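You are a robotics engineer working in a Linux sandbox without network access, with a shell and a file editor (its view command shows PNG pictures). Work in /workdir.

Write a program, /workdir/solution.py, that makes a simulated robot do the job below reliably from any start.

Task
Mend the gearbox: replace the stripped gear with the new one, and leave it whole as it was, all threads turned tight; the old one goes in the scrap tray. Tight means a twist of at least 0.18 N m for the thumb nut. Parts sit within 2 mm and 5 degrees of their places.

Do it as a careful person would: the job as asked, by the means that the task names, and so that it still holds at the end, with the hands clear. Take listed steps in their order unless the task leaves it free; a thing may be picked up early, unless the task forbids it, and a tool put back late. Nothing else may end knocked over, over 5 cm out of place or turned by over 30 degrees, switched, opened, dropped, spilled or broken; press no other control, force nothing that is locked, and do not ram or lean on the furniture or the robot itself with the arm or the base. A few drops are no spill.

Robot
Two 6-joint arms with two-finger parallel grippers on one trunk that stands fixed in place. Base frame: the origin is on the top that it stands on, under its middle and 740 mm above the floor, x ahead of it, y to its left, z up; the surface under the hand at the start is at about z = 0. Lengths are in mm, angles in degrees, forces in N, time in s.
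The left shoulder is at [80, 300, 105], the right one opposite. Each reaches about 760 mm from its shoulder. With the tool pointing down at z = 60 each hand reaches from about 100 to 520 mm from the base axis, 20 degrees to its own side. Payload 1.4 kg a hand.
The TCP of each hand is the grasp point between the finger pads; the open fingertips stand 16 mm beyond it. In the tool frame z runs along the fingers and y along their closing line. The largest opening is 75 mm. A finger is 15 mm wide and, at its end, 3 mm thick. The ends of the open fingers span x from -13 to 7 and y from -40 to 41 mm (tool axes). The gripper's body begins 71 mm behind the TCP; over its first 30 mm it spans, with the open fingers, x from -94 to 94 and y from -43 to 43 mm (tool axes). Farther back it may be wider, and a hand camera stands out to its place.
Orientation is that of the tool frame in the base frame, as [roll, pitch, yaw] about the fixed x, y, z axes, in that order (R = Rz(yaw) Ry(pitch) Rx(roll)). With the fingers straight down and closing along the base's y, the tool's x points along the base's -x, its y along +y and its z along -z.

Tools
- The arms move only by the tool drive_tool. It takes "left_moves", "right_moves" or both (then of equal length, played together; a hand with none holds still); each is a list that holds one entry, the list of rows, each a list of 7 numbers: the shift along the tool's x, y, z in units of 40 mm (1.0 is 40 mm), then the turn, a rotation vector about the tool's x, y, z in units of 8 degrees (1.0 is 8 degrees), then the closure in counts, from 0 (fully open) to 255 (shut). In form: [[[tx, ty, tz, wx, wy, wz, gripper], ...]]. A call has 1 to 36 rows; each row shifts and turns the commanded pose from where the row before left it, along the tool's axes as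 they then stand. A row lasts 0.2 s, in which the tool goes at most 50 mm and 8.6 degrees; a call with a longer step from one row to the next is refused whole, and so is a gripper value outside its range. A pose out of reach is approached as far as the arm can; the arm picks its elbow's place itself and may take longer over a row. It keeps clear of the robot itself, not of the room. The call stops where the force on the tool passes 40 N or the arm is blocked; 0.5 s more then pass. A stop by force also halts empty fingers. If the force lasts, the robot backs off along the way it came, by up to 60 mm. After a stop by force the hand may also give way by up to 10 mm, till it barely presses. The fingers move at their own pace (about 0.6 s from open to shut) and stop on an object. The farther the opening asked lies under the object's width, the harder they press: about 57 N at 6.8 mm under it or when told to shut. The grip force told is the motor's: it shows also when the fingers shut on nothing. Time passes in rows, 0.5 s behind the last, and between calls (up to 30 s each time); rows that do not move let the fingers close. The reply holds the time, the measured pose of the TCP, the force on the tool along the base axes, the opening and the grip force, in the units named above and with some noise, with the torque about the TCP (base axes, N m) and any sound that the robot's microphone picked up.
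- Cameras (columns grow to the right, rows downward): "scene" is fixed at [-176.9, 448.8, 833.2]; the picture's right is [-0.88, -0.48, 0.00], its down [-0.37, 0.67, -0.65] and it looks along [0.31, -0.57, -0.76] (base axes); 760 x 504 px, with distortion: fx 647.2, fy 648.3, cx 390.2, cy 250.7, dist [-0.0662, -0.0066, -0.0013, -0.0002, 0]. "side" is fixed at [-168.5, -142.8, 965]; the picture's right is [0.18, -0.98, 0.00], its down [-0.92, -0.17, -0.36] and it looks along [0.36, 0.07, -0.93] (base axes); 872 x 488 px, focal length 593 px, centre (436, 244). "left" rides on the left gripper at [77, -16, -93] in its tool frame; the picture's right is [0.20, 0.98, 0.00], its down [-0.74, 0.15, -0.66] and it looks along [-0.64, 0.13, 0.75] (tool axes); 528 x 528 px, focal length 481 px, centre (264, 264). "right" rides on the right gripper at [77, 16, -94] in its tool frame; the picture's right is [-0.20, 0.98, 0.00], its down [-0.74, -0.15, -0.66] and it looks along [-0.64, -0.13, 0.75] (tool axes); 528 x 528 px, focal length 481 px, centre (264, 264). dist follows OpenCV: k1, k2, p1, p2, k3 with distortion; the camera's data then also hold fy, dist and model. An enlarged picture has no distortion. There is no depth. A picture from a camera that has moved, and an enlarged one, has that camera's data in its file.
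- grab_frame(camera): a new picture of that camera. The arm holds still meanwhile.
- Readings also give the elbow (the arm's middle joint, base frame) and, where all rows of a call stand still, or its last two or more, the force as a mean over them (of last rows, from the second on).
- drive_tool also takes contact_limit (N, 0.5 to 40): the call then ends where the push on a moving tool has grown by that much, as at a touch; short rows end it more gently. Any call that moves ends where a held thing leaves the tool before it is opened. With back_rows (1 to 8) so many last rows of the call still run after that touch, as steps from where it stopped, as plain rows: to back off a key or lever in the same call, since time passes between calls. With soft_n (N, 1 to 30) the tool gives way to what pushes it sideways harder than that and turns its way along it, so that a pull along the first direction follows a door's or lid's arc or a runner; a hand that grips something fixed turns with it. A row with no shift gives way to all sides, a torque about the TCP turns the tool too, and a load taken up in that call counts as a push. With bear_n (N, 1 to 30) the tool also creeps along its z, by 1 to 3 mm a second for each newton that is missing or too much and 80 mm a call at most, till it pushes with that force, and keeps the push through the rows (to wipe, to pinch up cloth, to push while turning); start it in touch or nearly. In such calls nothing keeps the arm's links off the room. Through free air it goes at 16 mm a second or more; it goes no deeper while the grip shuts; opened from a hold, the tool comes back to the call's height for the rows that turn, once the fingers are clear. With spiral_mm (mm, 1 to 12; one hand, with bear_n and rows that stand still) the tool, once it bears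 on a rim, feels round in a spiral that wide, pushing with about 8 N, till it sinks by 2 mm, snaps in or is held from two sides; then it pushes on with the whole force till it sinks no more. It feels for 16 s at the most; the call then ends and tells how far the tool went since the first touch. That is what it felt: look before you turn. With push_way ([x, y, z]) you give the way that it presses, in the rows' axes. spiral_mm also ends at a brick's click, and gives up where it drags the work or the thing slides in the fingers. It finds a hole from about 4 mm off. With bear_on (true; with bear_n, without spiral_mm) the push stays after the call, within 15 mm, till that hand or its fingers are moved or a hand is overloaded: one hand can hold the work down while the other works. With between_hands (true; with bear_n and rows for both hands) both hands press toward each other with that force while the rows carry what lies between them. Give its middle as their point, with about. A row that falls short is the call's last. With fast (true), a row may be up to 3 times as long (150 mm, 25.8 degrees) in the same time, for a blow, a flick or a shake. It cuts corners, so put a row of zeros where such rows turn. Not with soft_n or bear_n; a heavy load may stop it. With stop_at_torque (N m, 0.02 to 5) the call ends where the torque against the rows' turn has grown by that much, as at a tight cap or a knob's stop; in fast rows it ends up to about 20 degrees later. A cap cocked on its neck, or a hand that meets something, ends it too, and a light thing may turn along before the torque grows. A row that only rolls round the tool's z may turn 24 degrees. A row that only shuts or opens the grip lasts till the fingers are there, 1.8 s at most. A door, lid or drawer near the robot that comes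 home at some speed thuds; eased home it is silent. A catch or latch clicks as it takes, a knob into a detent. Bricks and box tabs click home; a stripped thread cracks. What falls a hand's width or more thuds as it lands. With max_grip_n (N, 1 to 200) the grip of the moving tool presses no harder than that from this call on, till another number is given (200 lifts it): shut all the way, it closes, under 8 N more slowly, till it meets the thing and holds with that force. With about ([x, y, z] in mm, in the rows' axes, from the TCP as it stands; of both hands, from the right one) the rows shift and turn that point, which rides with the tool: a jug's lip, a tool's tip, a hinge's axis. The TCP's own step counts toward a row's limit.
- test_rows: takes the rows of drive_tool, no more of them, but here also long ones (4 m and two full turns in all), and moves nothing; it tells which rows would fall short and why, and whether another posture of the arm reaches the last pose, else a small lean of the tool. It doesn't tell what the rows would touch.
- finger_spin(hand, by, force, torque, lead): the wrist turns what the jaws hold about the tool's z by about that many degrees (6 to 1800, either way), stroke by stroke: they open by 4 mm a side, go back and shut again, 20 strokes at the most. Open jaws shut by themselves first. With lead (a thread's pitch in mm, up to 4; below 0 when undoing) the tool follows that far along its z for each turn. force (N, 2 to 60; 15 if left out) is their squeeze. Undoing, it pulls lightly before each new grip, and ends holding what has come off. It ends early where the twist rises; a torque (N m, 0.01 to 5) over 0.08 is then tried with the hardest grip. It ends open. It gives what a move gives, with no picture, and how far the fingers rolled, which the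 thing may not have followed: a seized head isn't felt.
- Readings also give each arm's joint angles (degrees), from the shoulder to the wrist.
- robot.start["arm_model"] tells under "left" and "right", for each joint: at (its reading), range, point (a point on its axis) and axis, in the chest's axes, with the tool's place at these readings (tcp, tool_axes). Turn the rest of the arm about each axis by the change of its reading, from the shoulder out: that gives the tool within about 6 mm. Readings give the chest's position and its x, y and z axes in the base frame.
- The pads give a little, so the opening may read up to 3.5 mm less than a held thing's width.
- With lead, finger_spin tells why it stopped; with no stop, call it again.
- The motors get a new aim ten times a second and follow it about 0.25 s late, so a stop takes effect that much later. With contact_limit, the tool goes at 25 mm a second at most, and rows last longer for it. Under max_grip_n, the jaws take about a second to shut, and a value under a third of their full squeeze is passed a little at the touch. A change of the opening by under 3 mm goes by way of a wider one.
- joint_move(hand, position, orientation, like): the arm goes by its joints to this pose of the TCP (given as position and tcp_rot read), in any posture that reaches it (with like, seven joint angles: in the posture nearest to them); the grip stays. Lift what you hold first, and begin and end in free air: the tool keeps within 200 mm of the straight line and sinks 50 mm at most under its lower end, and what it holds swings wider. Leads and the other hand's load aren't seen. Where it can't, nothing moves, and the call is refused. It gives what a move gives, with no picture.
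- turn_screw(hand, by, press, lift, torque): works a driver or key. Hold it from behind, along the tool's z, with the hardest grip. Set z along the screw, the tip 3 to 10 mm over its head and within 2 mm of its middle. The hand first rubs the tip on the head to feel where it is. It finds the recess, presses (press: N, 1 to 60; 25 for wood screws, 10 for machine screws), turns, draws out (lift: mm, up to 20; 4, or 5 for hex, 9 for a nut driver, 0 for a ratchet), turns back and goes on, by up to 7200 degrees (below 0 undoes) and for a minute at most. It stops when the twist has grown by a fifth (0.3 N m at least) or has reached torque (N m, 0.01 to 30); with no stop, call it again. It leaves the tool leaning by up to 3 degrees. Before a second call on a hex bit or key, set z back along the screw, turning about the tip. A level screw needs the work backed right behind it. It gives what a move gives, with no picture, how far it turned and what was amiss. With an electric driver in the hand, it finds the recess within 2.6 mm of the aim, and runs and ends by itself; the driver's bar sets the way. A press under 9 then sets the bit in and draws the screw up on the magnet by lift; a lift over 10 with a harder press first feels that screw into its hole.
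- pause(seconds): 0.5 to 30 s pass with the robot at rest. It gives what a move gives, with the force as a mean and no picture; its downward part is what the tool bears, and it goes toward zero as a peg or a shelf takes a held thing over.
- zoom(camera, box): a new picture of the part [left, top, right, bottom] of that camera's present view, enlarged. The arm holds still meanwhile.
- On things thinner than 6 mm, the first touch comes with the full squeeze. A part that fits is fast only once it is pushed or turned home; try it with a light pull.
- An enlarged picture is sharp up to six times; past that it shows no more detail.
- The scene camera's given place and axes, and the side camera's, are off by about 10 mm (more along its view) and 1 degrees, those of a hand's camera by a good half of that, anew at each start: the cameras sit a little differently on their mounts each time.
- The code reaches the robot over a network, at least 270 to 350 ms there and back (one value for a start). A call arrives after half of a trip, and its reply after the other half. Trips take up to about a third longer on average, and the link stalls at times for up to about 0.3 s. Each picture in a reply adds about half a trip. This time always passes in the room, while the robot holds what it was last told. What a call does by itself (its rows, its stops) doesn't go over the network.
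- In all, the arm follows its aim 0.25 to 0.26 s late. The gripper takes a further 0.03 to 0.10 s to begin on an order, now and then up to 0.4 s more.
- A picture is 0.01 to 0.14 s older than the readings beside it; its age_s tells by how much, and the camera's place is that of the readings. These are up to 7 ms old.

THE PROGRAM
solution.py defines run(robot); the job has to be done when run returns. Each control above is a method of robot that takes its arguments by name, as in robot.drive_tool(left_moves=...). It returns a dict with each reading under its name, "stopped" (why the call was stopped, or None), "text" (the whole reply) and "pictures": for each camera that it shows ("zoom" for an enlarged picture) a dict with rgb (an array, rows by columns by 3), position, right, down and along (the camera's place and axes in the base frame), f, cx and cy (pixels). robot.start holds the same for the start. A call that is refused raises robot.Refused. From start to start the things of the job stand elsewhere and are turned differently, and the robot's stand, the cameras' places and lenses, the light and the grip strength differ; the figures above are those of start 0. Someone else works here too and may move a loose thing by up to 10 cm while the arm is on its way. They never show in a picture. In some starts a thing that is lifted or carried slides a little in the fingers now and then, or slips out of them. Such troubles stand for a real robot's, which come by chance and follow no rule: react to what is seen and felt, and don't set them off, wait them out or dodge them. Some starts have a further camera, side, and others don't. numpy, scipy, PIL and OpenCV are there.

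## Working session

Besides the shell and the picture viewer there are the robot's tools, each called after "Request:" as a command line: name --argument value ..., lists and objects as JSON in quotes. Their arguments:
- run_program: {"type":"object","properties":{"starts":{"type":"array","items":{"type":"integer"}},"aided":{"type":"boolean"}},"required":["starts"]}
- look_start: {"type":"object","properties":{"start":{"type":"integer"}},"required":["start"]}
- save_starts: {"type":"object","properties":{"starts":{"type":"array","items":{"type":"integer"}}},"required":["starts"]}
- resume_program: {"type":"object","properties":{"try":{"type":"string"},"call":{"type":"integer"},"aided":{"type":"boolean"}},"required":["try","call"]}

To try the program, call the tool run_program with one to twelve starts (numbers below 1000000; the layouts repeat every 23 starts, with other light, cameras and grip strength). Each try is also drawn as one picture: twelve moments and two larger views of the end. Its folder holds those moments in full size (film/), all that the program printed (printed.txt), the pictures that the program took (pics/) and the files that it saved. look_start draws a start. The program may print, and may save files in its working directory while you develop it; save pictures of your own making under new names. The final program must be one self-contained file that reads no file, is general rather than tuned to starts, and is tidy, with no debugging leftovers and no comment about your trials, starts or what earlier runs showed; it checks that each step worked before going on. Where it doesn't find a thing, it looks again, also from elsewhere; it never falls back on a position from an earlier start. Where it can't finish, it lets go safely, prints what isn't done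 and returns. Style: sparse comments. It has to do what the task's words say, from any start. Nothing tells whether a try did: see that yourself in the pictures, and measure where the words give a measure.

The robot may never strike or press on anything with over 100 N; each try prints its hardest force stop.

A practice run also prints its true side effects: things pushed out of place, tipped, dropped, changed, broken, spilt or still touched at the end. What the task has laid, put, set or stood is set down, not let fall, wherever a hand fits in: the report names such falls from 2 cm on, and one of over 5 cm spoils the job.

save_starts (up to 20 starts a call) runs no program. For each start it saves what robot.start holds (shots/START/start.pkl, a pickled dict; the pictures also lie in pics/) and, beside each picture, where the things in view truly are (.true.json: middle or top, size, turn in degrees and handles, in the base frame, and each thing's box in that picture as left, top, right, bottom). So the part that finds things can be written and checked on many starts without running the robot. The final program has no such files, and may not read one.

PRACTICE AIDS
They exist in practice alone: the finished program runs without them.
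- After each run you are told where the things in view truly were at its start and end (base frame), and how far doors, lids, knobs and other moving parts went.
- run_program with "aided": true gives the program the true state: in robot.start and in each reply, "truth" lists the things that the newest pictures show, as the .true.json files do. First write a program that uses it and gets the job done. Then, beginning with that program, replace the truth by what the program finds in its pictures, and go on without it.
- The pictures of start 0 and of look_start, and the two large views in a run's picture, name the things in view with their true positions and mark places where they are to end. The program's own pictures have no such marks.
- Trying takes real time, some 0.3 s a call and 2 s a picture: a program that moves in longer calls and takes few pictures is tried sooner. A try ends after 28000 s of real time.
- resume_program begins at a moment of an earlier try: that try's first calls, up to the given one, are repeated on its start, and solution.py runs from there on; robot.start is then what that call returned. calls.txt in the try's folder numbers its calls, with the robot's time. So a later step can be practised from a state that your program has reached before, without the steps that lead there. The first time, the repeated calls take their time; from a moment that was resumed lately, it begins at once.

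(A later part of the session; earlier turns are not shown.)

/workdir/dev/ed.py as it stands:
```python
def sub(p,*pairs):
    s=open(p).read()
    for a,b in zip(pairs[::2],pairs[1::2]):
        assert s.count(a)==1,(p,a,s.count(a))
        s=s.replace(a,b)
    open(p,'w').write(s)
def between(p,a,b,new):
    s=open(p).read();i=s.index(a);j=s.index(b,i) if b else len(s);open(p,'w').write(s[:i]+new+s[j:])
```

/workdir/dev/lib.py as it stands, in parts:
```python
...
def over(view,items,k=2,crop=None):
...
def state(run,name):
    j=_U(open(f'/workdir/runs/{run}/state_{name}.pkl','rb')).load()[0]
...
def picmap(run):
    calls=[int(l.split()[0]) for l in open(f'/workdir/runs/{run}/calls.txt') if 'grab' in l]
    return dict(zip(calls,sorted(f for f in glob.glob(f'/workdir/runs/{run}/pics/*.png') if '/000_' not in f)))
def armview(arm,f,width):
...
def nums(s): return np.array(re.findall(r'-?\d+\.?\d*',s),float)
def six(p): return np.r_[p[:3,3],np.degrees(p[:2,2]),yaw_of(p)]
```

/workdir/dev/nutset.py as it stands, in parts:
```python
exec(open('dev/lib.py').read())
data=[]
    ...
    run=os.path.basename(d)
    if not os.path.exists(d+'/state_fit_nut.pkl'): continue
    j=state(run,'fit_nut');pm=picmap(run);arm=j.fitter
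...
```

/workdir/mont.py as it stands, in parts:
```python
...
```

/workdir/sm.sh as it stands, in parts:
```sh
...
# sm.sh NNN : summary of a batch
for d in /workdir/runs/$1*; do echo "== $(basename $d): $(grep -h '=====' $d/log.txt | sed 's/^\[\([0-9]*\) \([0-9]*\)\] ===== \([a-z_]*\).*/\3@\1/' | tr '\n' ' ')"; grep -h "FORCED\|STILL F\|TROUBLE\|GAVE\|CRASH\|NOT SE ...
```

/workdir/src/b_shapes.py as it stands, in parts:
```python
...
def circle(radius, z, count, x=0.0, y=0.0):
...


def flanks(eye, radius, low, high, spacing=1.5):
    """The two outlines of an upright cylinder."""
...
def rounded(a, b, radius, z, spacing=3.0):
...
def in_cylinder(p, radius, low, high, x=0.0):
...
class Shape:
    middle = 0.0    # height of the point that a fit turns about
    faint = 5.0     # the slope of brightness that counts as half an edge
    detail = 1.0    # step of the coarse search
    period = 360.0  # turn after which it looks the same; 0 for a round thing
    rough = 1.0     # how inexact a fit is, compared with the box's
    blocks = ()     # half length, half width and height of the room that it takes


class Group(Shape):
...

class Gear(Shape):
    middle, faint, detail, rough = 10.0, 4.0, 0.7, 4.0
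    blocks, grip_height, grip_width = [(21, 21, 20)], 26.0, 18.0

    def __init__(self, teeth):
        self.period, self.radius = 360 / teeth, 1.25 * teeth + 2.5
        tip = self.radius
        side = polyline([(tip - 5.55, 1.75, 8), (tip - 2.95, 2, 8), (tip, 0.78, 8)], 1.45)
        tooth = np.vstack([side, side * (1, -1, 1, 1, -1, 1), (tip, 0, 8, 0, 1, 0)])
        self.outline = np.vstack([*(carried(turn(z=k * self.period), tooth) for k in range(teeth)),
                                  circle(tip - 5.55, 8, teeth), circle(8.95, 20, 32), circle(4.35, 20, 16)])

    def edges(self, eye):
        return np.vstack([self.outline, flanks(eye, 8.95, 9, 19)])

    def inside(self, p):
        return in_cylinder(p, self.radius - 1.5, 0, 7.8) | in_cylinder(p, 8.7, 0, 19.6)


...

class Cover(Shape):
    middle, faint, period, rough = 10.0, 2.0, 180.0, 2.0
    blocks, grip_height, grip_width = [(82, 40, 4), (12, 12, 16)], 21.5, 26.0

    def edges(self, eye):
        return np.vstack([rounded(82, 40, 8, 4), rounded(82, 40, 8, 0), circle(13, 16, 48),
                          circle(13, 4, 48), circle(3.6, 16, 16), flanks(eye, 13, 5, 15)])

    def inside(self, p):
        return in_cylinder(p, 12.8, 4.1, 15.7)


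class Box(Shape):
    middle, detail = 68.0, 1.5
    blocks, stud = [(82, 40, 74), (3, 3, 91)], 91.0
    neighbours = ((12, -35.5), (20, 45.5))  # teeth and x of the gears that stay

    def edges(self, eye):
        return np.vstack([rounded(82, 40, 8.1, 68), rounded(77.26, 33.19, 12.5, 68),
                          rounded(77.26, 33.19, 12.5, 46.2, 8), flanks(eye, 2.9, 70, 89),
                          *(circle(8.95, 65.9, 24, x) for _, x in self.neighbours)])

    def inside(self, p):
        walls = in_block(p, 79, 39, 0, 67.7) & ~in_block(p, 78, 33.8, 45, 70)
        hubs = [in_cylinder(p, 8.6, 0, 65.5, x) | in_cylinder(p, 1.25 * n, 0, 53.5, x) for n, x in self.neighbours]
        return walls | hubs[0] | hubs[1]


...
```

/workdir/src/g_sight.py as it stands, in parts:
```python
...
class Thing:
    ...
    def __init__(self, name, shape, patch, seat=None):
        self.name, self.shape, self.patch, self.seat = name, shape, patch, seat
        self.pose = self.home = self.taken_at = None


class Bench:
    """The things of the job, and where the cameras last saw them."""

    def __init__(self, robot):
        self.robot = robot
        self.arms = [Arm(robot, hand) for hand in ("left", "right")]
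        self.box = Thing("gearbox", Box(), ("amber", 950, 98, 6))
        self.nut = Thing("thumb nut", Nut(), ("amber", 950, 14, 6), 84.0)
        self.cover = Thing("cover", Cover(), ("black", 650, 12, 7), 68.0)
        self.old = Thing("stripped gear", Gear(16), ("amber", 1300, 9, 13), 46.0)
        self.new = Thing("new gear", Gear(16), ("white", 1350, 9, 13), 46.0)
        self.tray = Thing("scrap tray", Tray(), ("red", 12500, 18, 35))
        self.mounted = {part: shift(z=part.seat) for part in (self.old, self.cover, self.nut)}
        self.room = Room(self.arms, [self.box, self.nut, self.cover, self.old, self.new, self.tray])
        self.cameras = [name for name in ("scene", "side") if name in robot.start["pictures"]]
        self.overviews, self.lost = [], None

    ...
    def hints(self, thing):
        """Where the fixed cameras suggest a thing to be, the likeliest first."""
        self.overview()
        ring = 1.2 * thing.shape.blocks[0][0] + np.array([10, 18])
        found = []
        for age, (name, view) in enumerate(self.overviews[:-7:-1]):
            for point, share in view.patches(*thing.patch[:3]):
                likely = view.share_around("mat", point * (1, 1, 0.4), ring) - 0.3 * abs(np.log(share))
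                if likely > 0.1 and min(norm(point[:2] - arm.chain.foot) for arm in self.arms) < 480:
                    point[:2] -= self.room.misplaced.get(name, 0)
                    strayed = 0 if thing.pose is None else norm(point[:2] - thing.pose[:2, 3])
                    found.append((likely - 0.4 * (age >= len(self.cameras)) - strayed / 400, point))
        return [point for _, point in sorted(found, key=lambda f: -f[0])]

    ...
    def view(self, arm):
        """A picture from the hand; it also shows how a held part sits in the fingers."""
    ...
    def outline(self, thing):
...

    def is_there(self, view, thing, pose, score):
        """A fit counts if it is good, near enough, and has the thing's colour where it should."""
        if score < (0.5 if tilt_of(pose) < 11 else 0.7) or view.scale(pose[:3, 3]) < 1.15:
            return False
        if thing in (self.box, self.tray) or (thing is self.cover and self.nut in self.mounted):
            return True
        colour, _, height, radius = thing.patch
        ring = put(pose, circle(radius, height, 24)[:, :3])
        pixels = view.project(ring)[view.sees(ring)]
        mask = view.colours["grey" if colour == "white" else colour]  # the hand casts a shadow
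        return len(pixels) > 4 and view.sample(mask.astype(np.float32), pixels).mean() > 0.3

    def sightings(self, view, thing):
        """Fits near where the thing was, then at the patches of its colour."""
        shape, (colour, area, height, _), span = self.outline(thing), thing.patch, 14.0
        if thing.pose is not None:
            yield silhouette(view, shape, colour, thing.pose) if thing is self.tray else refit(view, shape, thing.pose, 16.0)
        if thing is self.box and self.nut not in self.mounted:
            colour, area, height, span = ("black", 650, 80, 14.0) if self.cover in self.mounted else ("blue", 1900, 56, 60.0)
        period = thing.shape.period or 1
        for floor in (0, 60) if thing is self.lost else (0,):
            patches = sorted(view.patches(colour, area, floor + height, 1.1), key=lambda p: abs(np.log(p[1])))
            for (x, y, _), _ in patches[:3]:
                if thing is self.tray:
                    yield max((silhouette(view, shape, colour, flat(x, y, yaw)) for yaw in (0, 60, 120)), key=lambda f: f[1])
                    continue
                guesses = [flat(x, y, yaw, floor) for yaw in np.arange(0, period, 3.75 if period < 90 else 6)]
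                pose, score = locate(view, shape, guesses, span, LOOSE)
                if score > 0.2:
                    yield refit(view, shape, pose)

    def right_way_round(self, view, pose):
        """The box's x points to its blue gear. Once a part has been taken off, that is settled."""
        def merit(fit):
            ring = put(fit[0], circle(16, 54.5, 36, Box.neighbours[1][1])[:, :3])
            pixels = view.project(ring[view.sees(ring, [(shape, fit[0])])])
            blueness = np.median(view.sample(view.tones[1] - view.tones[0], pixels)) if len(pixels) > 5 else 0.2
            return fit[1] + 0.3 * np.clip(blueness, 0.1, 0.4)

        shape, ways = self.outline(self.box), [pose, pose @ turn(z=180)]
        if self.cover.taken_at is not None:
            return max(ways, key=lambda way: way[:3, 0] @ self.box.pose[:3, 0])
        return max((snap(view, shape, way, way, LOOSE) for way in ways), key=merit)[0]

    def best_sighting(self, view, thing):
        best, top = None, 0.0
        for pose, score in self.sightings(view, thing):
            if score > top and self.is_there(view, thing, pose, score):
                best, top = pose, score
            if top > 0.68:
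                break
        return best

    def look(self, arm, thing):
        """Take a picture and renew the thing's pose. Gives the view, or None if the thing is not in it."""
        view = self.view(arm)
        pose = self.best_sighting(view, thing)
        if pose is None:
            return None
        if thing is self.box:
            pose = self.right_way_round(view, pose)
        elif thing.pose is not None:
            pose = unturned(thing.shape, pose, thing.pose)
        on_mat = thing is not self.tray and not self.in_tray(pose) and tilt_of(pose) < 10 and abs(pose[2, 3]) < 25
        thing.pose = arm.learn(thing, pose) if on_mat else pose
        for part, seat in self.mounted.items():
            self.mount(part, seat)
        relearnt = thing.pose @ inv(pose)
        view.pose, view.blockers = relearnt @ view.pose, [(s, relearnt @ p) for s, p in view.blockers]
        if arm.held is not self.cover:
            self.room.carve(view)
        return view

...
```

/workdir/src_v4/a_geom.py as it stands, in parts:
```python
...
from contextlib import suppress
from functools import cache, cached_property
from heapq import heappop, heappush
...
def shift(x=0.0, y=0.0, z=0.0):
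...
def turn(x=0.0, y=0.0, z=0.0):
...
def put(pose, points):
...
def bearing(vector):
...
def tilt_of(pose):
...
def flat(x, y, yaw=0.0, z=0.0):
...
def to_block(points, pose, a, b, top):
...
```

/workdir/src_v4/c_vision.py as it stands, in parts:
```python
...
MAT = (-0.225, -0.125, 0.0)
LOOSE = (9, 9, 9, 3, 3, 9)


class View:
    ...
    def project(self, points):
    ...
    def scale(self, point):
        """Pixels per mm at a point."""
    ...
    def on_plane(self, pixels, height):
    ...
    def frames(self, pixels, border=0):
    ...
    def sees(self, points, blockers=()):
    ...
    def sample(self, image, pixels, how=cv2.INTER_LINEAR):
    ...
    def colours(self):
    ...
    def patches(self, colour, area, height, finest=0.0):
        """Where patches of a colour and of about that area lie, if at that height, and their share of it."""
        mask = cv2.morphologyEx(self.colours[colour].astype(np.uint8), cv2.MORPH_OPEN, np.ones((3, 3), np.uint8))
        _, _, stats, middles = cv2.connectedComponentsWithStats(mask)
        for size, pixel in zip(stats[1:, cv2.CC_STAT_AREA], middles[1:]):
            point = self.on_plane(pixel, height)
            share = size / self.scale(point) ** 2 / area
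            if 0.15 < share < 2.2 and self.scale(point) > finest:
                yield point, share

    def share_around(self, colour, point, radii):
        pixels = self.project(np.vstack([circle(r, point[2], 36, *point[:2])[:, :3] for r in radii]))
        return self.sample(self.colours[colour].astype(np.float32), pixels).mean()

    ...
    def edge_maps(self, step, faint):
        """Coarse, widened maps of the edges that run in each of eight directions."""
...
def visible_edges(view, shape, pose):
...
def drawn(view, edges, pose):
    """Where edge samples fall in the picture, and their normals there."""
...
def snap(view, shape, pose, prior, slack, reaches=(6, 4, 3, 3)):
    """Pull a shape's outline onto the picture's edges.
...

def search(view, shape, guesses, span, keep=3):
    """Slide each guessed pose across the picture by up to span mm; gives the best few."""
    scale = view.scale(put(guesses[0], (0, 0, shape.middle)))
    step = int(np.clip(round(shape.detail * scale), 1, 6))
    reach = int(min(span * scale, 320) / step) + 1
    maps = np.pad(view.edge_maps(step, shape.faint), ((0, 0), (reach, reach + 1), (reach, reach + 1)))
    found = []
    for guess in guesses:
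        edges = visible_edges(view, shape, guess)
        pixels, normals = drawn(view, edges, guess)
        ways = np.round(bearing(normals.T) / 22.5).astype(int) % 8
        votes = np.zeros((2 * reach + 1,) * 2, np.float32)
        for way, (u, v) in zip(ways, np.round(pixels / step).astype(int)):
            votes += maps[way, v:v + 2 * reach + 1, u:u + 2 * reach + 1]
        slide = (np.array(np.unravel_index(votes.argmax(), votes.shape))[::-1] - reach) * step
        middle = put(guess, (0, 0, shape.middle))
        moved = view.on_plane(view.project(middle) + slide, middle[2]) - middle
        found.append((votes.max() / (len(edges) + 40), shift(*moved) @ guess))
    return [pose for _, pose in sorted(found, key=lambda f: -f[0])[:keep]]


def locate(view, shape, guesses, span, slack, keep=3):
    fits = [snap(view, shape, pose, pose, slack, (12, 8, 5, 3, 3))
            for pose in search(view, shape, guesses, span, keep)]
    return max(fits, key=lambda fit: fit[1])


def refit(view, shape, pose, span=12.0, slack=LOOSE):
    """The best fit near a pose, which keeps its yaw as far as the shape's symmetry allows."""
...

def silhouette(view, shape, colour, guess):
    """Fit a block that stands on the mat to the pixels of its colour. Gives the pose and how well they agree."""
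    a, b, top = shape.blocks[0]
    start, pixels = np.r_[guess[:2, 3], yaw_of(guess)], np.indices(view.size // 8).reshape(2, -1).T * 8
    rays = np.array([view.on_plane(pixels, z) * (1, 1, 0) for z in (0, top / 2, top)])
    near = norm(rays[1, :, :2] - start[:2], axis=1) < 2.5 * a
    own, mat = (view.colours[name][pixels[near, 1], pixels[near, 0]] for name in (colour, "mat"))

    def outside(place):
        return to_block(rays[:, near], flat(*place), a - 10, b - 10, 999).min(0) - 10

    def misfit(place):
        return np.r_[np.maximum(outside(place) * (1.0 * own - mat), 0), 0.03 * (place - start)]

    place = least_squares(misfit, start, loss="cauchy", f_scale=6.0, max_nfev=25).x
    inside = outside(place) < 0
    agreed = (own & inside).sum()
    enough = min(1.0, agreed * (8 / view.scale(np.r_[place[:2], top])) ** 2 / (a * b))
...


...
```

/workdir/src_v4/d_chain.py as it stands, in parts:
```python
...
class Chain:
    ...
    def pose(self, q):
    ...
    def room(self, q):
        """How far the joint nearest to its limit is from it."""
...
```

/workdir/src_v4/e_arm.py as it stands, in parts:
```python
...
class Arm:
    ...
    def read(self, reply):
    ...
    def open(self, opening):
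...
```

View /tmp/o.png

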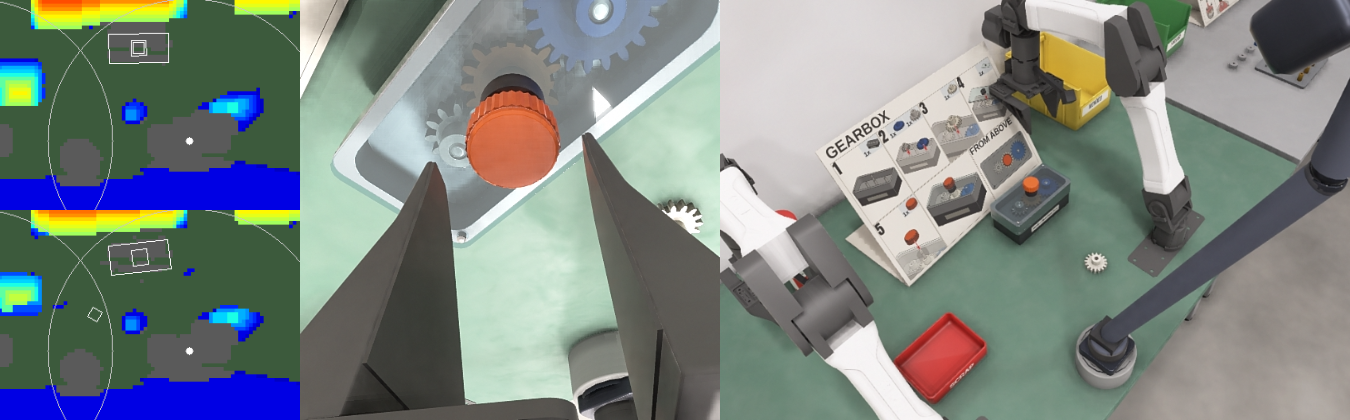

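```bash
cd /workdir && cat > dev/sightset.py <<'EOF'
exec(open('dev/lib.py').read())
R={}
for d in sorted(glob.glob('runs/02[789]*')+glob.glob('runs/030*')):
    run=os.path.basename(d)
    if not os.path.exists(d+'/state_fit_nut.pkl'): continue
    j=state(run,'fit_nut');pm=picmap(run)
    for l in open(d+'/log.txt'):
        m=re.match(r'\[(\d+) \d+\] look (.) ([a-z ]+) \[',l)
        if not m or m[3] in('gearbox','scrap tray'): continue
        c=int(m[1]);arm=j.arms[m[2]=='r'];t=[t for t in j.room.things if t.name==m[3]][0]
        if c not in pm or arm.hand not in pm[c]: continue
        n=nums(l);g=n[2:8];arm.errors[:9]=n[9:18];pose=shift(*g[:3])@turn(x=-g[4],y=g[3])@turn(z=g[5])
        v=armview(arm,pm[c],50);colour,_,h,r=t.patch;mask=v.colours['grey' if colour=='white' else colour].astype(np.float32);out=[]
        for rr in (r,{7:11,6:11,13:16}[r]):
            ring=put(pose,circle(rr,16 if t is j.cover else h,24)[:,:3]);px=v.project(ring)[v.sees(ring)];out.append(v.sample(mask,px).mean() if len(px) else np.nan)
        R.setdefault(t.name,[]).append([n[8],*out,g[2],v.scale(pose[:3,3]),v.share_around('mat',pose[:3,3],1.2*t.shape.blocks[0][0]+np.array([10,18]))])
for k,v in R.items(): print(k,len(v),'score ring1 ring2 z scale mat');print(np.nanpercentile(v,[0,2,10,50,100],axis=0))
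EOF
python3 dev/sightset.py
```

```text
thumb nut 151 score ring1 ring2 z scale mat
[[ 0.69  1.    1.   -3.9   1.57  0.69]
 [ 0.75  1.    1.   -3.6   2.16  0.85]
 [ 0.76  1.    1.   -2.1   2.85  0.88]
 [ 0.8   1.    1.    0.8   3.09  0.93]
 [ 0.85  1.    1.    4.6   3.76  1.  ]]
cover 154 score ring1 ring2 z scale mat
[[ 0.77  0.58  0.7  -3.1   1.77  0.03]
 [ 0.81  1.    0.98 -2.09  1.82  0.07]
 [ 0.84  1.    1.   -1.37  2.79  0.11]
 [ 0.87  1.    1.   -0.5   3.03  0.23]
 [ 0.91  1.    1.    3.1   3.75  0.69]]
stripped gear 156 score ring1 ring2 z scale mat
[[ 0.63  0.75  0.46 -4.4   2.67  0.  ]
 [ 0.75  0.92  0.73 -2.8   2.69  0.  ]
 [ 0.78  1.    0.86 -1.05  2.79  0.  ]
 [ 0.81  1.    0.99  1.25  2.98  0.82]
 [ 0.84  1.    1.    7.1   3.47  0.99]]
new gear 192 score ring1 ring2 z scale mat
[[ 0.82  0.67  0.6  -2.8   1.63  0.44]
 [ 0.84  1.    1.   -1.7   1.77  0.65]
 [ 0.87  1.    1.   -1.    1.83  0.81]
 [ 0.91  1.    1.    1.    2.96  0.92]
 [ 0.94  1.    1.    5.6   3.67  1.  ]]
```

```bash
cd /workdir && rm -rf src_v5 && cp -r src src_v5 && cat > /tmp/e.py <<'EOF'
exec(open('dev/ed.py').read())
between('src/b_shapes.py','class Cover(Shape):','class Box(Shape):','''class Knob(Shape):
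    middle, faint, period = 10.0, 2.0, 0.0

    def edges(self, eye):
        return np.vstack([circle(13, 16, 48), circle(13, 4, 48), circle(3.6, 16, 16), flanks(eye, 13, 5, 15)])

    def inside(self, p):
        return in_cylinder(p, 12.8, 4.1, 15.7)


class Cover(Knob):
    period, rough = 180.0, 2.0
    blocks, grip_height, grip_width = [(82, 40, 4), (12, 12, 16)], 21.5, 26.0

    def edges(self, eye):
        return np.vstack([rounded(82, 40, 8, 4), rounded(82, 40, 8, 0), super().edges(eye)])


''')
sub('src/c_vision.py','''LOOSE = (9, 9, 9, 3, 3, 9)
''','''LOOSE, FREE = (9, 9, 9, 3, 3, 9), (12,) * 6
''','''def silhouette(view''','''def spun(shape, pose):
    """A pose at all the yaws that a search needs."""
    return [pose @ turn(z=yaw) for yaw in np.arange(0, shape.period or 1, 3.75 if shape.period < 90 else 6)]


def leaning(view, shape, points):
    """Fits of a shape that leans in any way, with its middle near one of some points."""
    core = Knob() if isinstance(shape, Cover) else shape
    axes = [shift(*point) @ turn(z=way) @ turn(y=tilt) @ shift(z=-shape.middle)
            for point, tilt, way in product(points, (18, 36, 54, 72), range(0, 360, 24))]
    for pose in search(view, core, [guess for axis in axes for guess in spun(core, axis)], 10, 6):
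        pose, score = snap(view, core, pose, pose, FREE, (8, 5, 3, 3))
        if score > 0.4:
            yield refit(view, shape, locate(view, shape, spun(shape, pose), 4, FREE)[0])


def silhouette(view''')
between('src/g_sight.py','    def is_there(','    def right_way_round','''    def is_there(self, view, thing, pose, score):
        """A fit counts if it is good, near enough, and has the thing's colour where it should."""
        if score < (0.5 if tilt_of(pose) < 11 else 0.65) or view.scale(pose[:3, 3]) < 1.15:
            return False
        if thing in (self.box, self.tray) or (thing is self.cover and self.nut in self.mounted):
            return True
        colour, _, height, radius = thing.patch
        ring = put(pose, circle(radius, height, 24)[:, :3])
        pixels = view.project(ring)[view.sees(ring)]
        mask = view.colours["grey" if colour == "white" else colour]  # the hand casts a shadow
        return len(pixels) > 4 and view.sample(mask.astype(np.float32), pixels).mean() > 0.3

    def is_real(self, view, thing, pose, score):
        """A loose part lies on the mat, or on or against the box; one that is printed on a sign does not."""
        top = 100 if self.by_box(pose[:3, 3]) else 25
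        return thing.seat is None or (score > 0.6 and view.scale(pose[:3, 3]) > 1.4 and -25 < pose[2, 3] < top)

    def by_box(self, point, distance=70):
        return self.box.pose is not None and to_block(point, self.box.pose, *Box.blocks[0]) < distance

    def sightings(self, view, thing):
        """Fits near where the thing was, then at the patches of its colour."""
        shape, (colour, area, height, _), span = self.outline(thing), thing.patch, 14.0
        if thing.pose is not None:
            yield refit(view, shape, thing.pose, 16.0)
        if thing is self.box and self.nut not in self.mounted:
            colour, area, height, span = ("black", 650, 80, 14) if self.cover in self.mounted else ("blue", 1900, 56, 60)
        for point, _ in view.patches(colour, area, height, 1.1)[:3]:
            pose, score = locate(view, shape, spun(shape, shift(*point[:2])), span, LOOSE)
            if score > 0.2:
                yield refit(view, shape, pose)
        for point, _ in view.patches(colour, area, 60, 1.4)[:3] if thing is self.lost else ():
            if self.by_box(point, 100):
                yield from leaning(view, shape, [view.on_plane(view.project(point), z) for z in (20, 42, 64, 86)])

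    def tray_sightings(self, view):
        shape, (colour, area, height, _) = self.tray.shape, self.tray.patch
        if self.tray.pose is not None:
            yield silhouette(view, shape, colour, self.tray.pose)
        for (x, y, _), _ in view.patches(colour, area, height, 1.1)[:3]:
            yield max((silhouette(view, shape, colour, flat(x, y, yaw)) for yaw in (0, 60, 120)), key=lambda f: f[1])

''')
sub('src/g_sight.py','''        for pose, score in self.sightings(view, thing):
            if score > top and self.is_there(view, thing, pose, score):
''','''        for pose, score in self.tray_sightings(view) if thing is self.tray else self.sightings(view, thing):
            if score > top and self.is_there(view, thing, pose, score) and self.is_real(view, thing, pose, score):
''','''        view = self.view(arm)
        pose = self.best_sighting(view, thing)
''','''        view = self.view(arm)
        if thing is not self.box:
            view.blockers.append((self.box.shape, self.box.pose))
        pose = self.best_sighting(view, thing)
''')
between('src/c_vision.py','''        for size, pixel in zip(stats[1:''','    def share_around','''        found = []
        for size, pixel in zip(stats[1:, cv2.CC_STAT_AREA], middles[1:]):
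            point = self.on_plane(pixel, height)
            share = size / self.scale(point) ** 2 / area
            if 0.15 < share < 2.2 and self.scale(point) > finest:
                found.append((point, share))
        return sorted(found, key=lambda patch: abs(np.log(patch[1])))

''')
EOF
python3 /tmp/e.py; cat > dev/lost.py <<'EOF'
exec(open('dev/lib.py').read())
ims=[]
for run,st,name,lo,hi in eval(sys.argv[1]):
    j=state(run,st);pm=picmap(run);t=getattr(j,name);j.lost=t;j.mounted.pop(t,None)
    for c in pm:
        h='left' if 'left' in pm[c] else 'right' if 'right' in pm[c] else None
        if not h or not lo<=c<=hi: continue
        arm=j.arms[h=='right'];v=armview(arm,pm[c],75);t.pose=None
        if not v.frames(v.project(put(j.box.pose,(0,0,50))),-60): continue
        v.blockers.append((j.box.shape,j.box.pose));t0=time.time()
        S=list(j.sightings(v,t))
        if not S: print(run[-3:],c,'none',end='; ');continue
        p,s=max(S,key=lambda f:f[1]);ok=j.is_there(v,t,p,s) and j.is_real(v,t,p,s)
        print(run[-3:],c,h[0],*(six(inv(j.box.pose)@p).round(),) if s>.5 else (),round(s,2),'OK' if ok else '',round(time.time()-t0),'s')
        if s>.5: im=cv2.resize(over(v,[(t.shape,p)],crop=40),(300,300));cv2.putText(im,f'{run[-3:]} {c} {s:.2f}',(5,20),0,.6,(0,0,255),2);ims.append(im)
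ims=(ims+[ims[0]*0]*10)[:10];cv2.imwrite('/tmp/o.png',np.vstack([np.hstack(ims[:5]),np.hstack(ims[5:])]))
EOF
python3 dev/lost.py "[('031_start416','remove_cover','cover',160,178),('031_start419','remove_cover','cover',220,262),('031_start423','scrap_old_gear','old',165,260),('031_start429','fit_cover','cover',256,280)]"
```

```text
416 162 r [ 11. -16. -31.   0.  50.  80.] 0.8  5 s
416 178 r [-18.  -7.  62. -24. -30. -10.] 0.58  3 s
419 221 r [ -52.   34.   -1.    7.    3. -130.] 0.62  7 s
419 227 r [ -49.   49.    4.   -0.   -0. -136.] 0.75  4 s
419 231 r [-5. 64. 36.  0. 41. 93.] 0.86 OK 6 s
419 235 r [ -27.   25.    4.    4.  -22. -179.] 0.83  6 s
419 239 none; 419 243 r [ -52.   37.   -8.    2.    1. -117.] 0.64  4 s
419 247 r [ 16. -31.  57.   0.  49. -84.] 0.76  8 s
419 251 none; 419 261 r 0.34  1 s
423 167 none; 423 169 none; 423 221 none; 423 228 none; 423 252 none; 429 257 l [-40.  55.  78.  -0. -53.   1.] 0.67  9 s
429 263 l [ 12. -81.   1.   0.   1. 180.] 0.76 OK 10 s
429 267 l [ -8.  52.  54.   0. -53. -47.] 0.77  7 s
429 271 l [-50.  53.  34.   0. -53. -27.] 0.7 OK 9 s
429 275 l [  8.  52.  56.   0. -54. -58.] 0.75  2 s
429 279 l [ -9. -47.   4.   1.  -0. 176.] 0.68  5 s
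```

View /tmp/o.png

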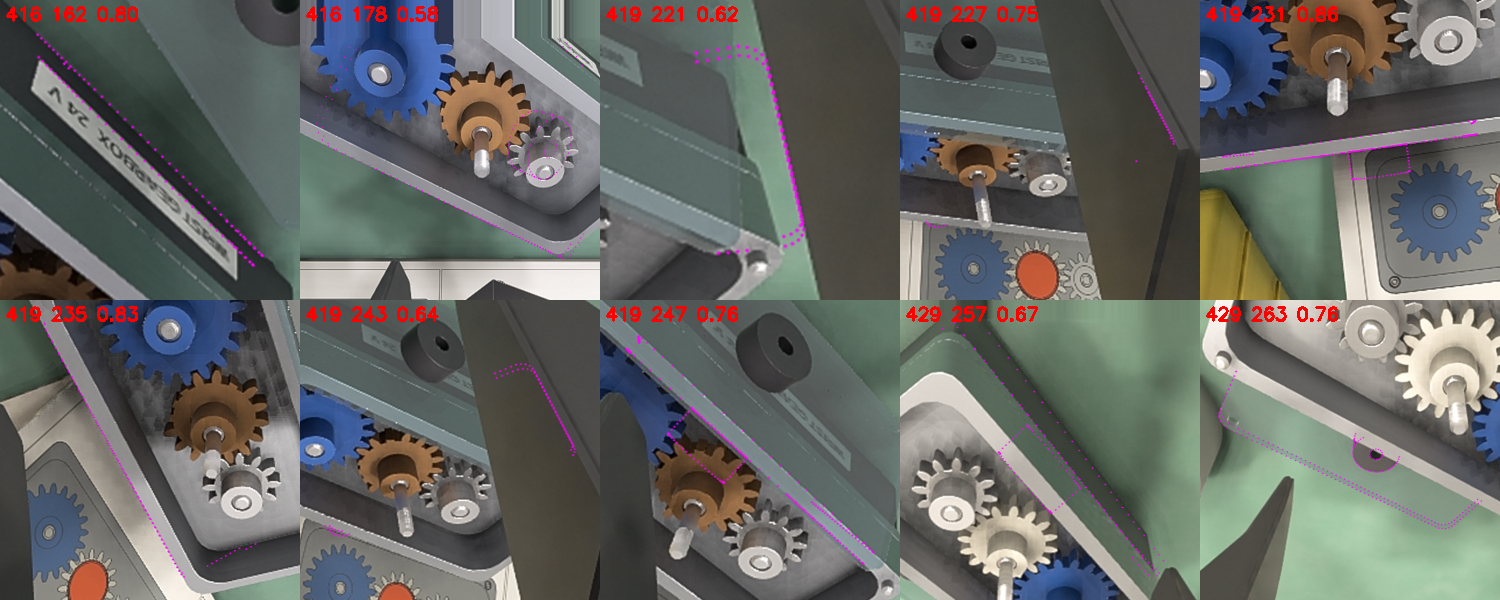

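```bash
cd /workdir && cat > /tmp/v.py <<'EOF'
exec(open('dev/lib.py').read())
ims=[]
for run,st,cs in [('031_start416','remove_cover',[162]),('031_start419','remove_cover',[221,227,247]),('031_start429','fit_cover',[263])]:
    j=state(run,st);pm=picmap(run)
    for c in cs:
        v=armview(j.fitter,pm[c],75);im=v.rgb[...,::-1].copy();im[v.colours['black'],2]=160
        for k,(p,s) in enumerate(v.patches('black',650,12,1.1)): cv2.putText(im,f'{k}:{s:.1f}',tuple(v.project(p).astype(int)),0,.8,(0,255,255),2)
        ims.append(cv2.resize(im,(300,300)))
cv2.imwrite('/tmp/o.png',np.hstack(ims))
EOF
python3 /tmp/v.py
```

```text
(no output)
```

View /tmp/o.png

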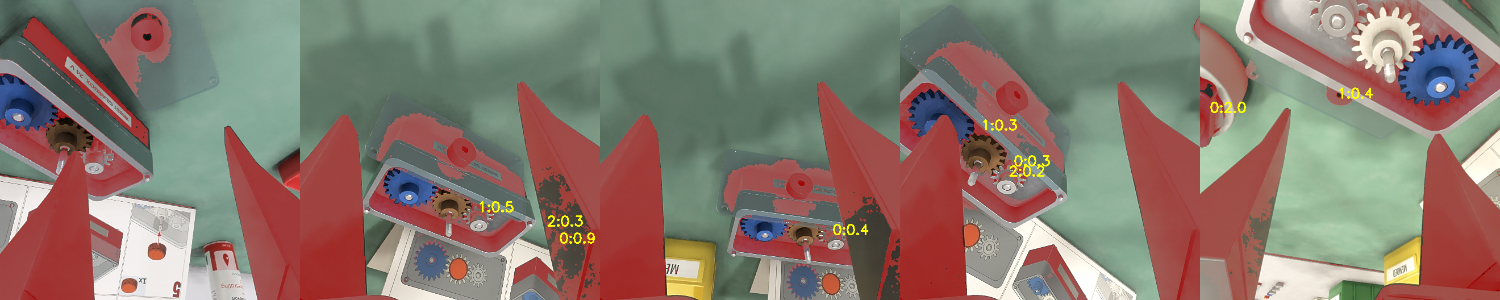

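```bash
cd /workdir && cat > /tmp/e.py <<'EOF'
exec(open('dev/ed.py').read())
between('src/b_shapes.py','class Knob(Shape):','class Box(Shape):','''class Cover(Shape):
    middle, faint, period, rough = 10.0, 2.0, 180.0, 2.0
    blocks, grip_height, grip_width = [(82, 40, 4), (12, 12, 16)], 21.5, 26.0
    hub = Hub(13, 3.6, 4, 16)

    def edges(self, eye):
        return np.vstack([rounded(82, 40, 8, 4), rounded(82, 40, 8, 0), self.hub.edges(eye)])

    def inside(self, p):
        return self.hub.inside(p)


''')
sub('src/b_shapes.py','''class Gear(Shape):
''','''class Hub(Shape):
    middle, faint, period = 12.0, 2.0, 0.0

    def __init__(self, radius, bore, low, high):
        self.radius, self.low, self.high = radius, low, high
        self.rims = np.vstack([circle(radius, high, 48), circle(radius, low, 48), circle(bore, high, 16)])

    def edges(self, eye):
        return np.vstack([self.rims, flanks(eye, self.radius, self.low + 1, self.high - 1)])

    def inside(self, p):
        return in_cylinder(p, self.radius - 0.2, self.low + 0.1, self.high - 0.3)


class Gear(Shape):
''','''[(21, 21, 20)], 26.0, 18.0
''','''[(21, 21, 20)], 26.0, 18.0
    hub = Hub(8.95, 4.35, 8, 20)
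''','''    blocks = ()     # half length, half width and height of the room that it takes
''','''    blocks = ()     # half length, half width and height of the room that it takes
    hub = None      # its round part, unless it is round as a whole
''')
between('src/c_vision.py','def search(view','def locate(','''def slides(view, shape, guesses, span, mask=None):
    """Slide each guessed pose across the picture by up to span mm. Gives votes, guess and the middle's pixel."""
    scale = view.scale(put(guesses[0], (0, 0, shape.middle)))
    step = int(np.clip(round(shape.detail * scale), 1, 6))
    reach = int(min(span * scale, 320) / step) + 1
    maps = np.pad(view.edge_maps(step, shape.faint), ((0, 0), (reach, reach + 1), (reach, reach + 1)))
    offsets = (np.indices((2 * reach + 1,) * 2).T - reach) * step
    for guess in guesses:
        edges = visible_edges(view, shape, guess)
        pixels, normals = drawn(view, edges, guess)
        ways = np.round(bearing(normals.T) / 22.5).astype(int) % 8
        votes = np.zeros(offsets.shape[:2], np.float32)
        for way, (u, v) in zip(ways, np.round(pixels / step).astype(int)):
            votes += maps[way, v:v + 2 * reach + 1, u:u + 2 * reach + 1]
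        middles = view.project(put(guess, (0, 0, shape.middle))) + offsets
        if mask is not None:
            votes *= view.sample(mask, middles, cv2.INTER_NEAREST)
        yield votes.max() / (len(edges) + 40), guess, middles.reshape(-1, 2)[votes.argmax()].copy()


def search(view, shape, guesses, span, keep=3):
    """The best few of the guessed poses, slid at their own height."""
    for _, guess, pixel in sorted(slides(view, shape, guesses, span), key=lambda slid: -slid[0])[:keep]:
        middle = put(guess, (0, 0, shape.middle))
        yield shift(*view.on_plane(pixel, middle[2]) - middle) @ guess


''')
between('src/c_vision.py','def leaning(view','def silhouette(','''def tumbled(view, shape, mask):
    """Fits of a shape in any attitude, anywhere within a mask: first its hub, then its yaw."""
    hub, bare, found, tried = shape.hub or shape, copy(view), [], []
    bare.pose, bare.blockers = np.eye(4), []
    attitudes = [turn(z=137.5 * k) @ turn(y=180 - 9 * k ** 0.5) @ shift(z=-hub.middle) for k in range(60)]
    for depth in np.geomspace(130, 330, 12):
        found += slides(bare, hub, [shift(z=depth) @ attitude for attitude in attitudes], depth / 2, mask)
    for _, guess, pixel in sorted(found, key=lambda slid: -slid[0]):
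        if len(tried) < 12 and sum(norm(pixel - other) < 25 for other in tried) < 3:
            tried.append(pixel)
            x, y = (pixel - view.centre) / view.f
            pose = view.pose @ turn(*np.degrees(np.arctan([-y, x]))) @ shift(z=guess[2, 3] * (x * x + y * y)) @ guess
            pose, score = snap(view, hub, pose, pose, FREE, (8, 5, 3, 3))
            if score > 0.5:
                yield refit(view, shape, locate(view, shape, spun(shape, pose), 4, FREE)[0])


''')
sub('src/a_geom.py','from functools','from copy import copy\nfrom functools')
between('src/g_sight.py','''        colour, _, height, radius = thing.patch
''','    def by_box','''        ring = put(pose, circle(thing.patch[3], thing.patch[2], 24)[:, :3])
        pixels = view.project(ring)[view.sees(ring)]
        return len(pixels) > 4 and view.sample(thing.mask(view), pixels).mean() > 0.3

    def is_real(self, view, thing, pose, score):
        """A loose part shows its hub, and lies on the mat, or on or against the box, unlike a printed one."""
        if thing.seat is None:
            return True
        top = 100 if self.by_box(pose[:3, 3]) else 25
        _, hub = snap(view, thing.shape.hub or thing.shape, pose, pose, (0.3,) * 6, (3,))
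        return score > 0.6 and hub > 0.5 and view.scale(pose[:3, 3]) > 1.4 and -25 < pose[2, 3] < top

''')
between('src/g_sight.py','''        for point, _ in view.patches(colour, area, 60, 1.4)''','    def tray_sightings','''        if thing is self.lost and thing.seat:
            yield from tumbled(view, shape, thing.mask(view))

''')
sub('src/g_sight.py','''        self.pose = self.home = self.taken_at = None
''','''        self.pose = self.home = self.taken_at = None

    def mask(self, view):
        """Where a picture has the thing's colour, be it in the hand's shadow."""
        mask = view.colours["grey" if self.patch[0] == "white" else self.patch[0]].astype(np.float32)
        return cv2.morphologyEx(mask, cv2.MORPH_CLOSE, np.ones((9, 9), np.uint8))
''')
sub('dev/lost.py','''p,s=max(S,key=lambda f:f[1]);''','''p,s=max(S,key=lambda f:f[1]+(j.is_there(v,t,*f) and j.is_real(v,t,*f)));hub=snap(v,t.shape.hub or t.shape,p,p,(0.3,)*6,(3,))[1];''','round(s,2),','round(s,2),round(hub,2),','if s>.5: im','if ok: im')
EOF
python3 /tmp/e.py; python3 dev/lost.py "[('031_start416','remove_cover','cover',160,178),('031_start419','remove_cover','cover',220,262),('031_start423','scrap_old_gear','old',165,260),('031_start429','fit_cover','cover',256,280)]"
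```

```text
416 162 r [  16. -100.   -0.    0.   -0.   -8.] 0.78 0.85 OK 5 s
416 178 r 0.45 0.28  4 s
419 221 r [  23.  -48.   40.   -0.  -56. -180.] 0.8 0.85 OK 6 s
419 227 r [ -49.   49.    4.   -0.   -0. -136.] 0.75 0.0  5 s
419 231 r [-22.  17.  -2.  20.  -1. 180.] 0.76 0.0  5 s
419 235 r [ -27.   25.    4.    4.  -22. -179.] 0.83 0.0  5 s
419 239 r 0.39 0.0  3 s
419 243 r [  24.  -48.   39.   -0.  -56. -180.] 0.65 0.83 OK 5 s
419 247 r [ 22. -48.  39.  -0. -56. 180.] 0.76 0.85 OK 6 s
419 251 r 0.43 0.48  4 s
419 261 r [  22.  -48.   40.    1.  -54. -180.] 0.69 0.81 OK 5 s
423 167 l 0.32 0.58  4 s
423 169 l 0.37 0.41  3 s
423 221 none; 423 228 none; 423 252 none; 429 257 l [ 22.  27.   2.   4.   0. 142.] 0.51 0.0  4 s
429 263 l [ 12. -81.   1.   0.   1. 180.] 0.76 0.59 OK 3 s
429 267 l [  7.  -2.  -2.   0.   3. 179.] 0.58 0.0  4 s
429 271 l [12.  4. -6.  4. -3. -0.] 0.67 0.0  4 s
429 275 l 0.48 0.0  5 s
429 279 l [ -9. -47.   4.   1.  -0. 176.] 0.68 0.0  4 s
```

View /tmp/o.png

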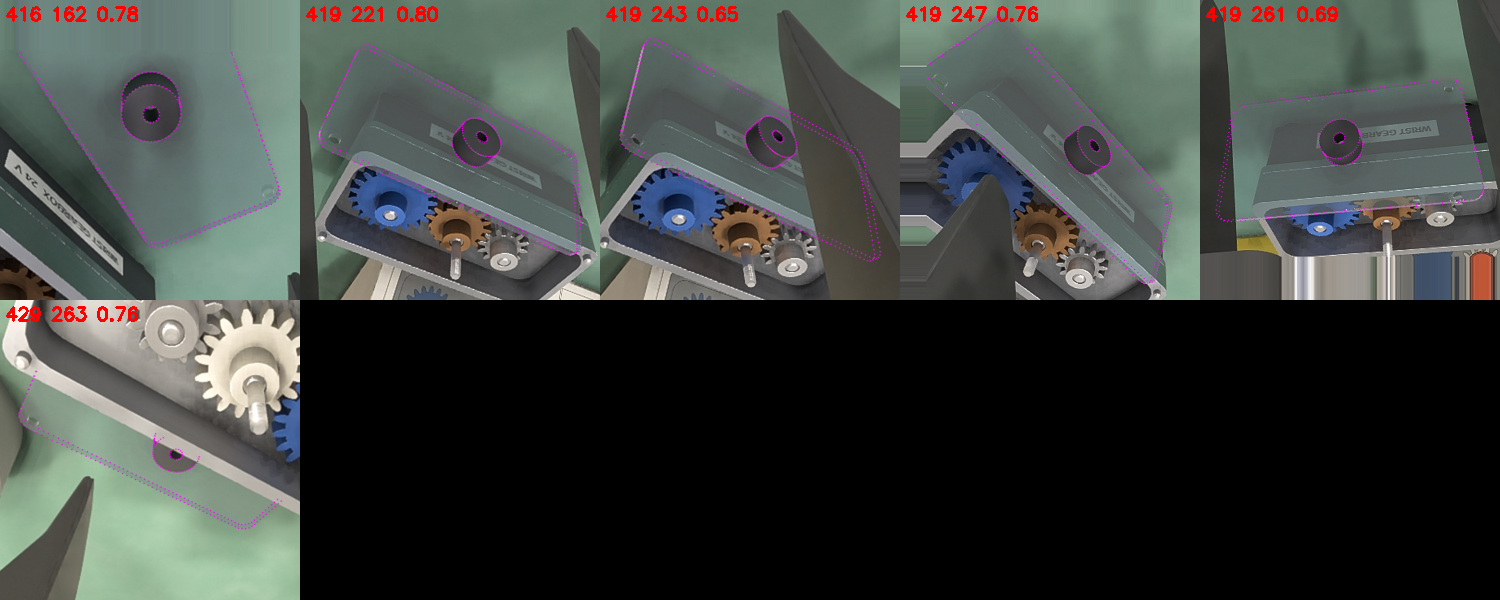

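```bash
cd /workdir && ls runs/031_start423/pics/*.png | wc -l; grep -c grab runs/031_start423/calls.txt; ls runs/031_start423/pics/*.png | sed -n '5,8p;$p' | xargs -n1 basename | tr '\n' ' '; cat > /tmp/e.py <<'EOF'
exec(open('dev/ed.py').read())
sub('dev/lib.py','''sorted(f for f in glob.glob(f'/workdir/runs/{run}/pics/*.png') if '/000_' not in f)''','''sorted((f for f in glob.glob(f'/workdir/runs/{run}/pics/*.png') if '/000_' not in f),key=lambda f:int(os.path.basename(f).split('_')[0]))''')
EOF
python3 /tmp/e.py; python3 dev/lost.py "[('031_start423','scrap_old_gear','old',165,230)]"
```

```text
474
470
002_left.png 005_right.png 006_scene.png 007_side.png 997_side.png 423 167 none; 423 173 r [  9. 239. 117. -13. -24.  25.] 0.66 0.51  3 s
423 180 l 0.41 0.57  3 s
423 187 r 0.38 0.44  3 s
423 204 l [  71.  -84.  134.   15.  -55. -144.] 0.67 0.45  5 s
423 215 none; 423 228 l 0.31 0.56  4 sTraceback (most recent call last):
  File "/workdir/dev/lost.py", line 16, in <module>
    ims=(ims+[ims[0]*0]*10)[:10];cv2.imwrite('/tmp/o.png',np.vstack([np.hstack(ims[:5]),np.hstack(ims[5:])]))
              ~~~^^^
IndexError: list index out of range
```

```bash
cd /workdir && cat > /tmp/v.py <<'EOF'
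exec(open('dev/lib.py').read())
pm=picmap('031_start423');print([os.path.basename(pm[c]) for c in (167,173,180,187)])
cv2.imwrite('/tmp/o.png',np.hstack([cv2.resize(cv2.imread(pm[c]),(380,380)) for c in (167,173,180,187)]))
EOF
python3 /tmp/v.py;  ls runs/031_start423/pics/*.png | xargs -n1 basename | sort -n | sed -n '1,6p;$p' | tr '\n' ' '; grep grab runs/031_start423/calls.txt | sed -n '1,2p;$p' | cut -c1-60
```

```text
['197_right.png', '204_right.png', '211_left.png', '219_right.png']
000_left.png 000_right.png 000_scene.png 000_side.png 002_left.png 005_right.png 2033_left.png 2 3.4 s grab_frame
4 7.0 s grab_frame
1986 2719.2 s grab_frame
```

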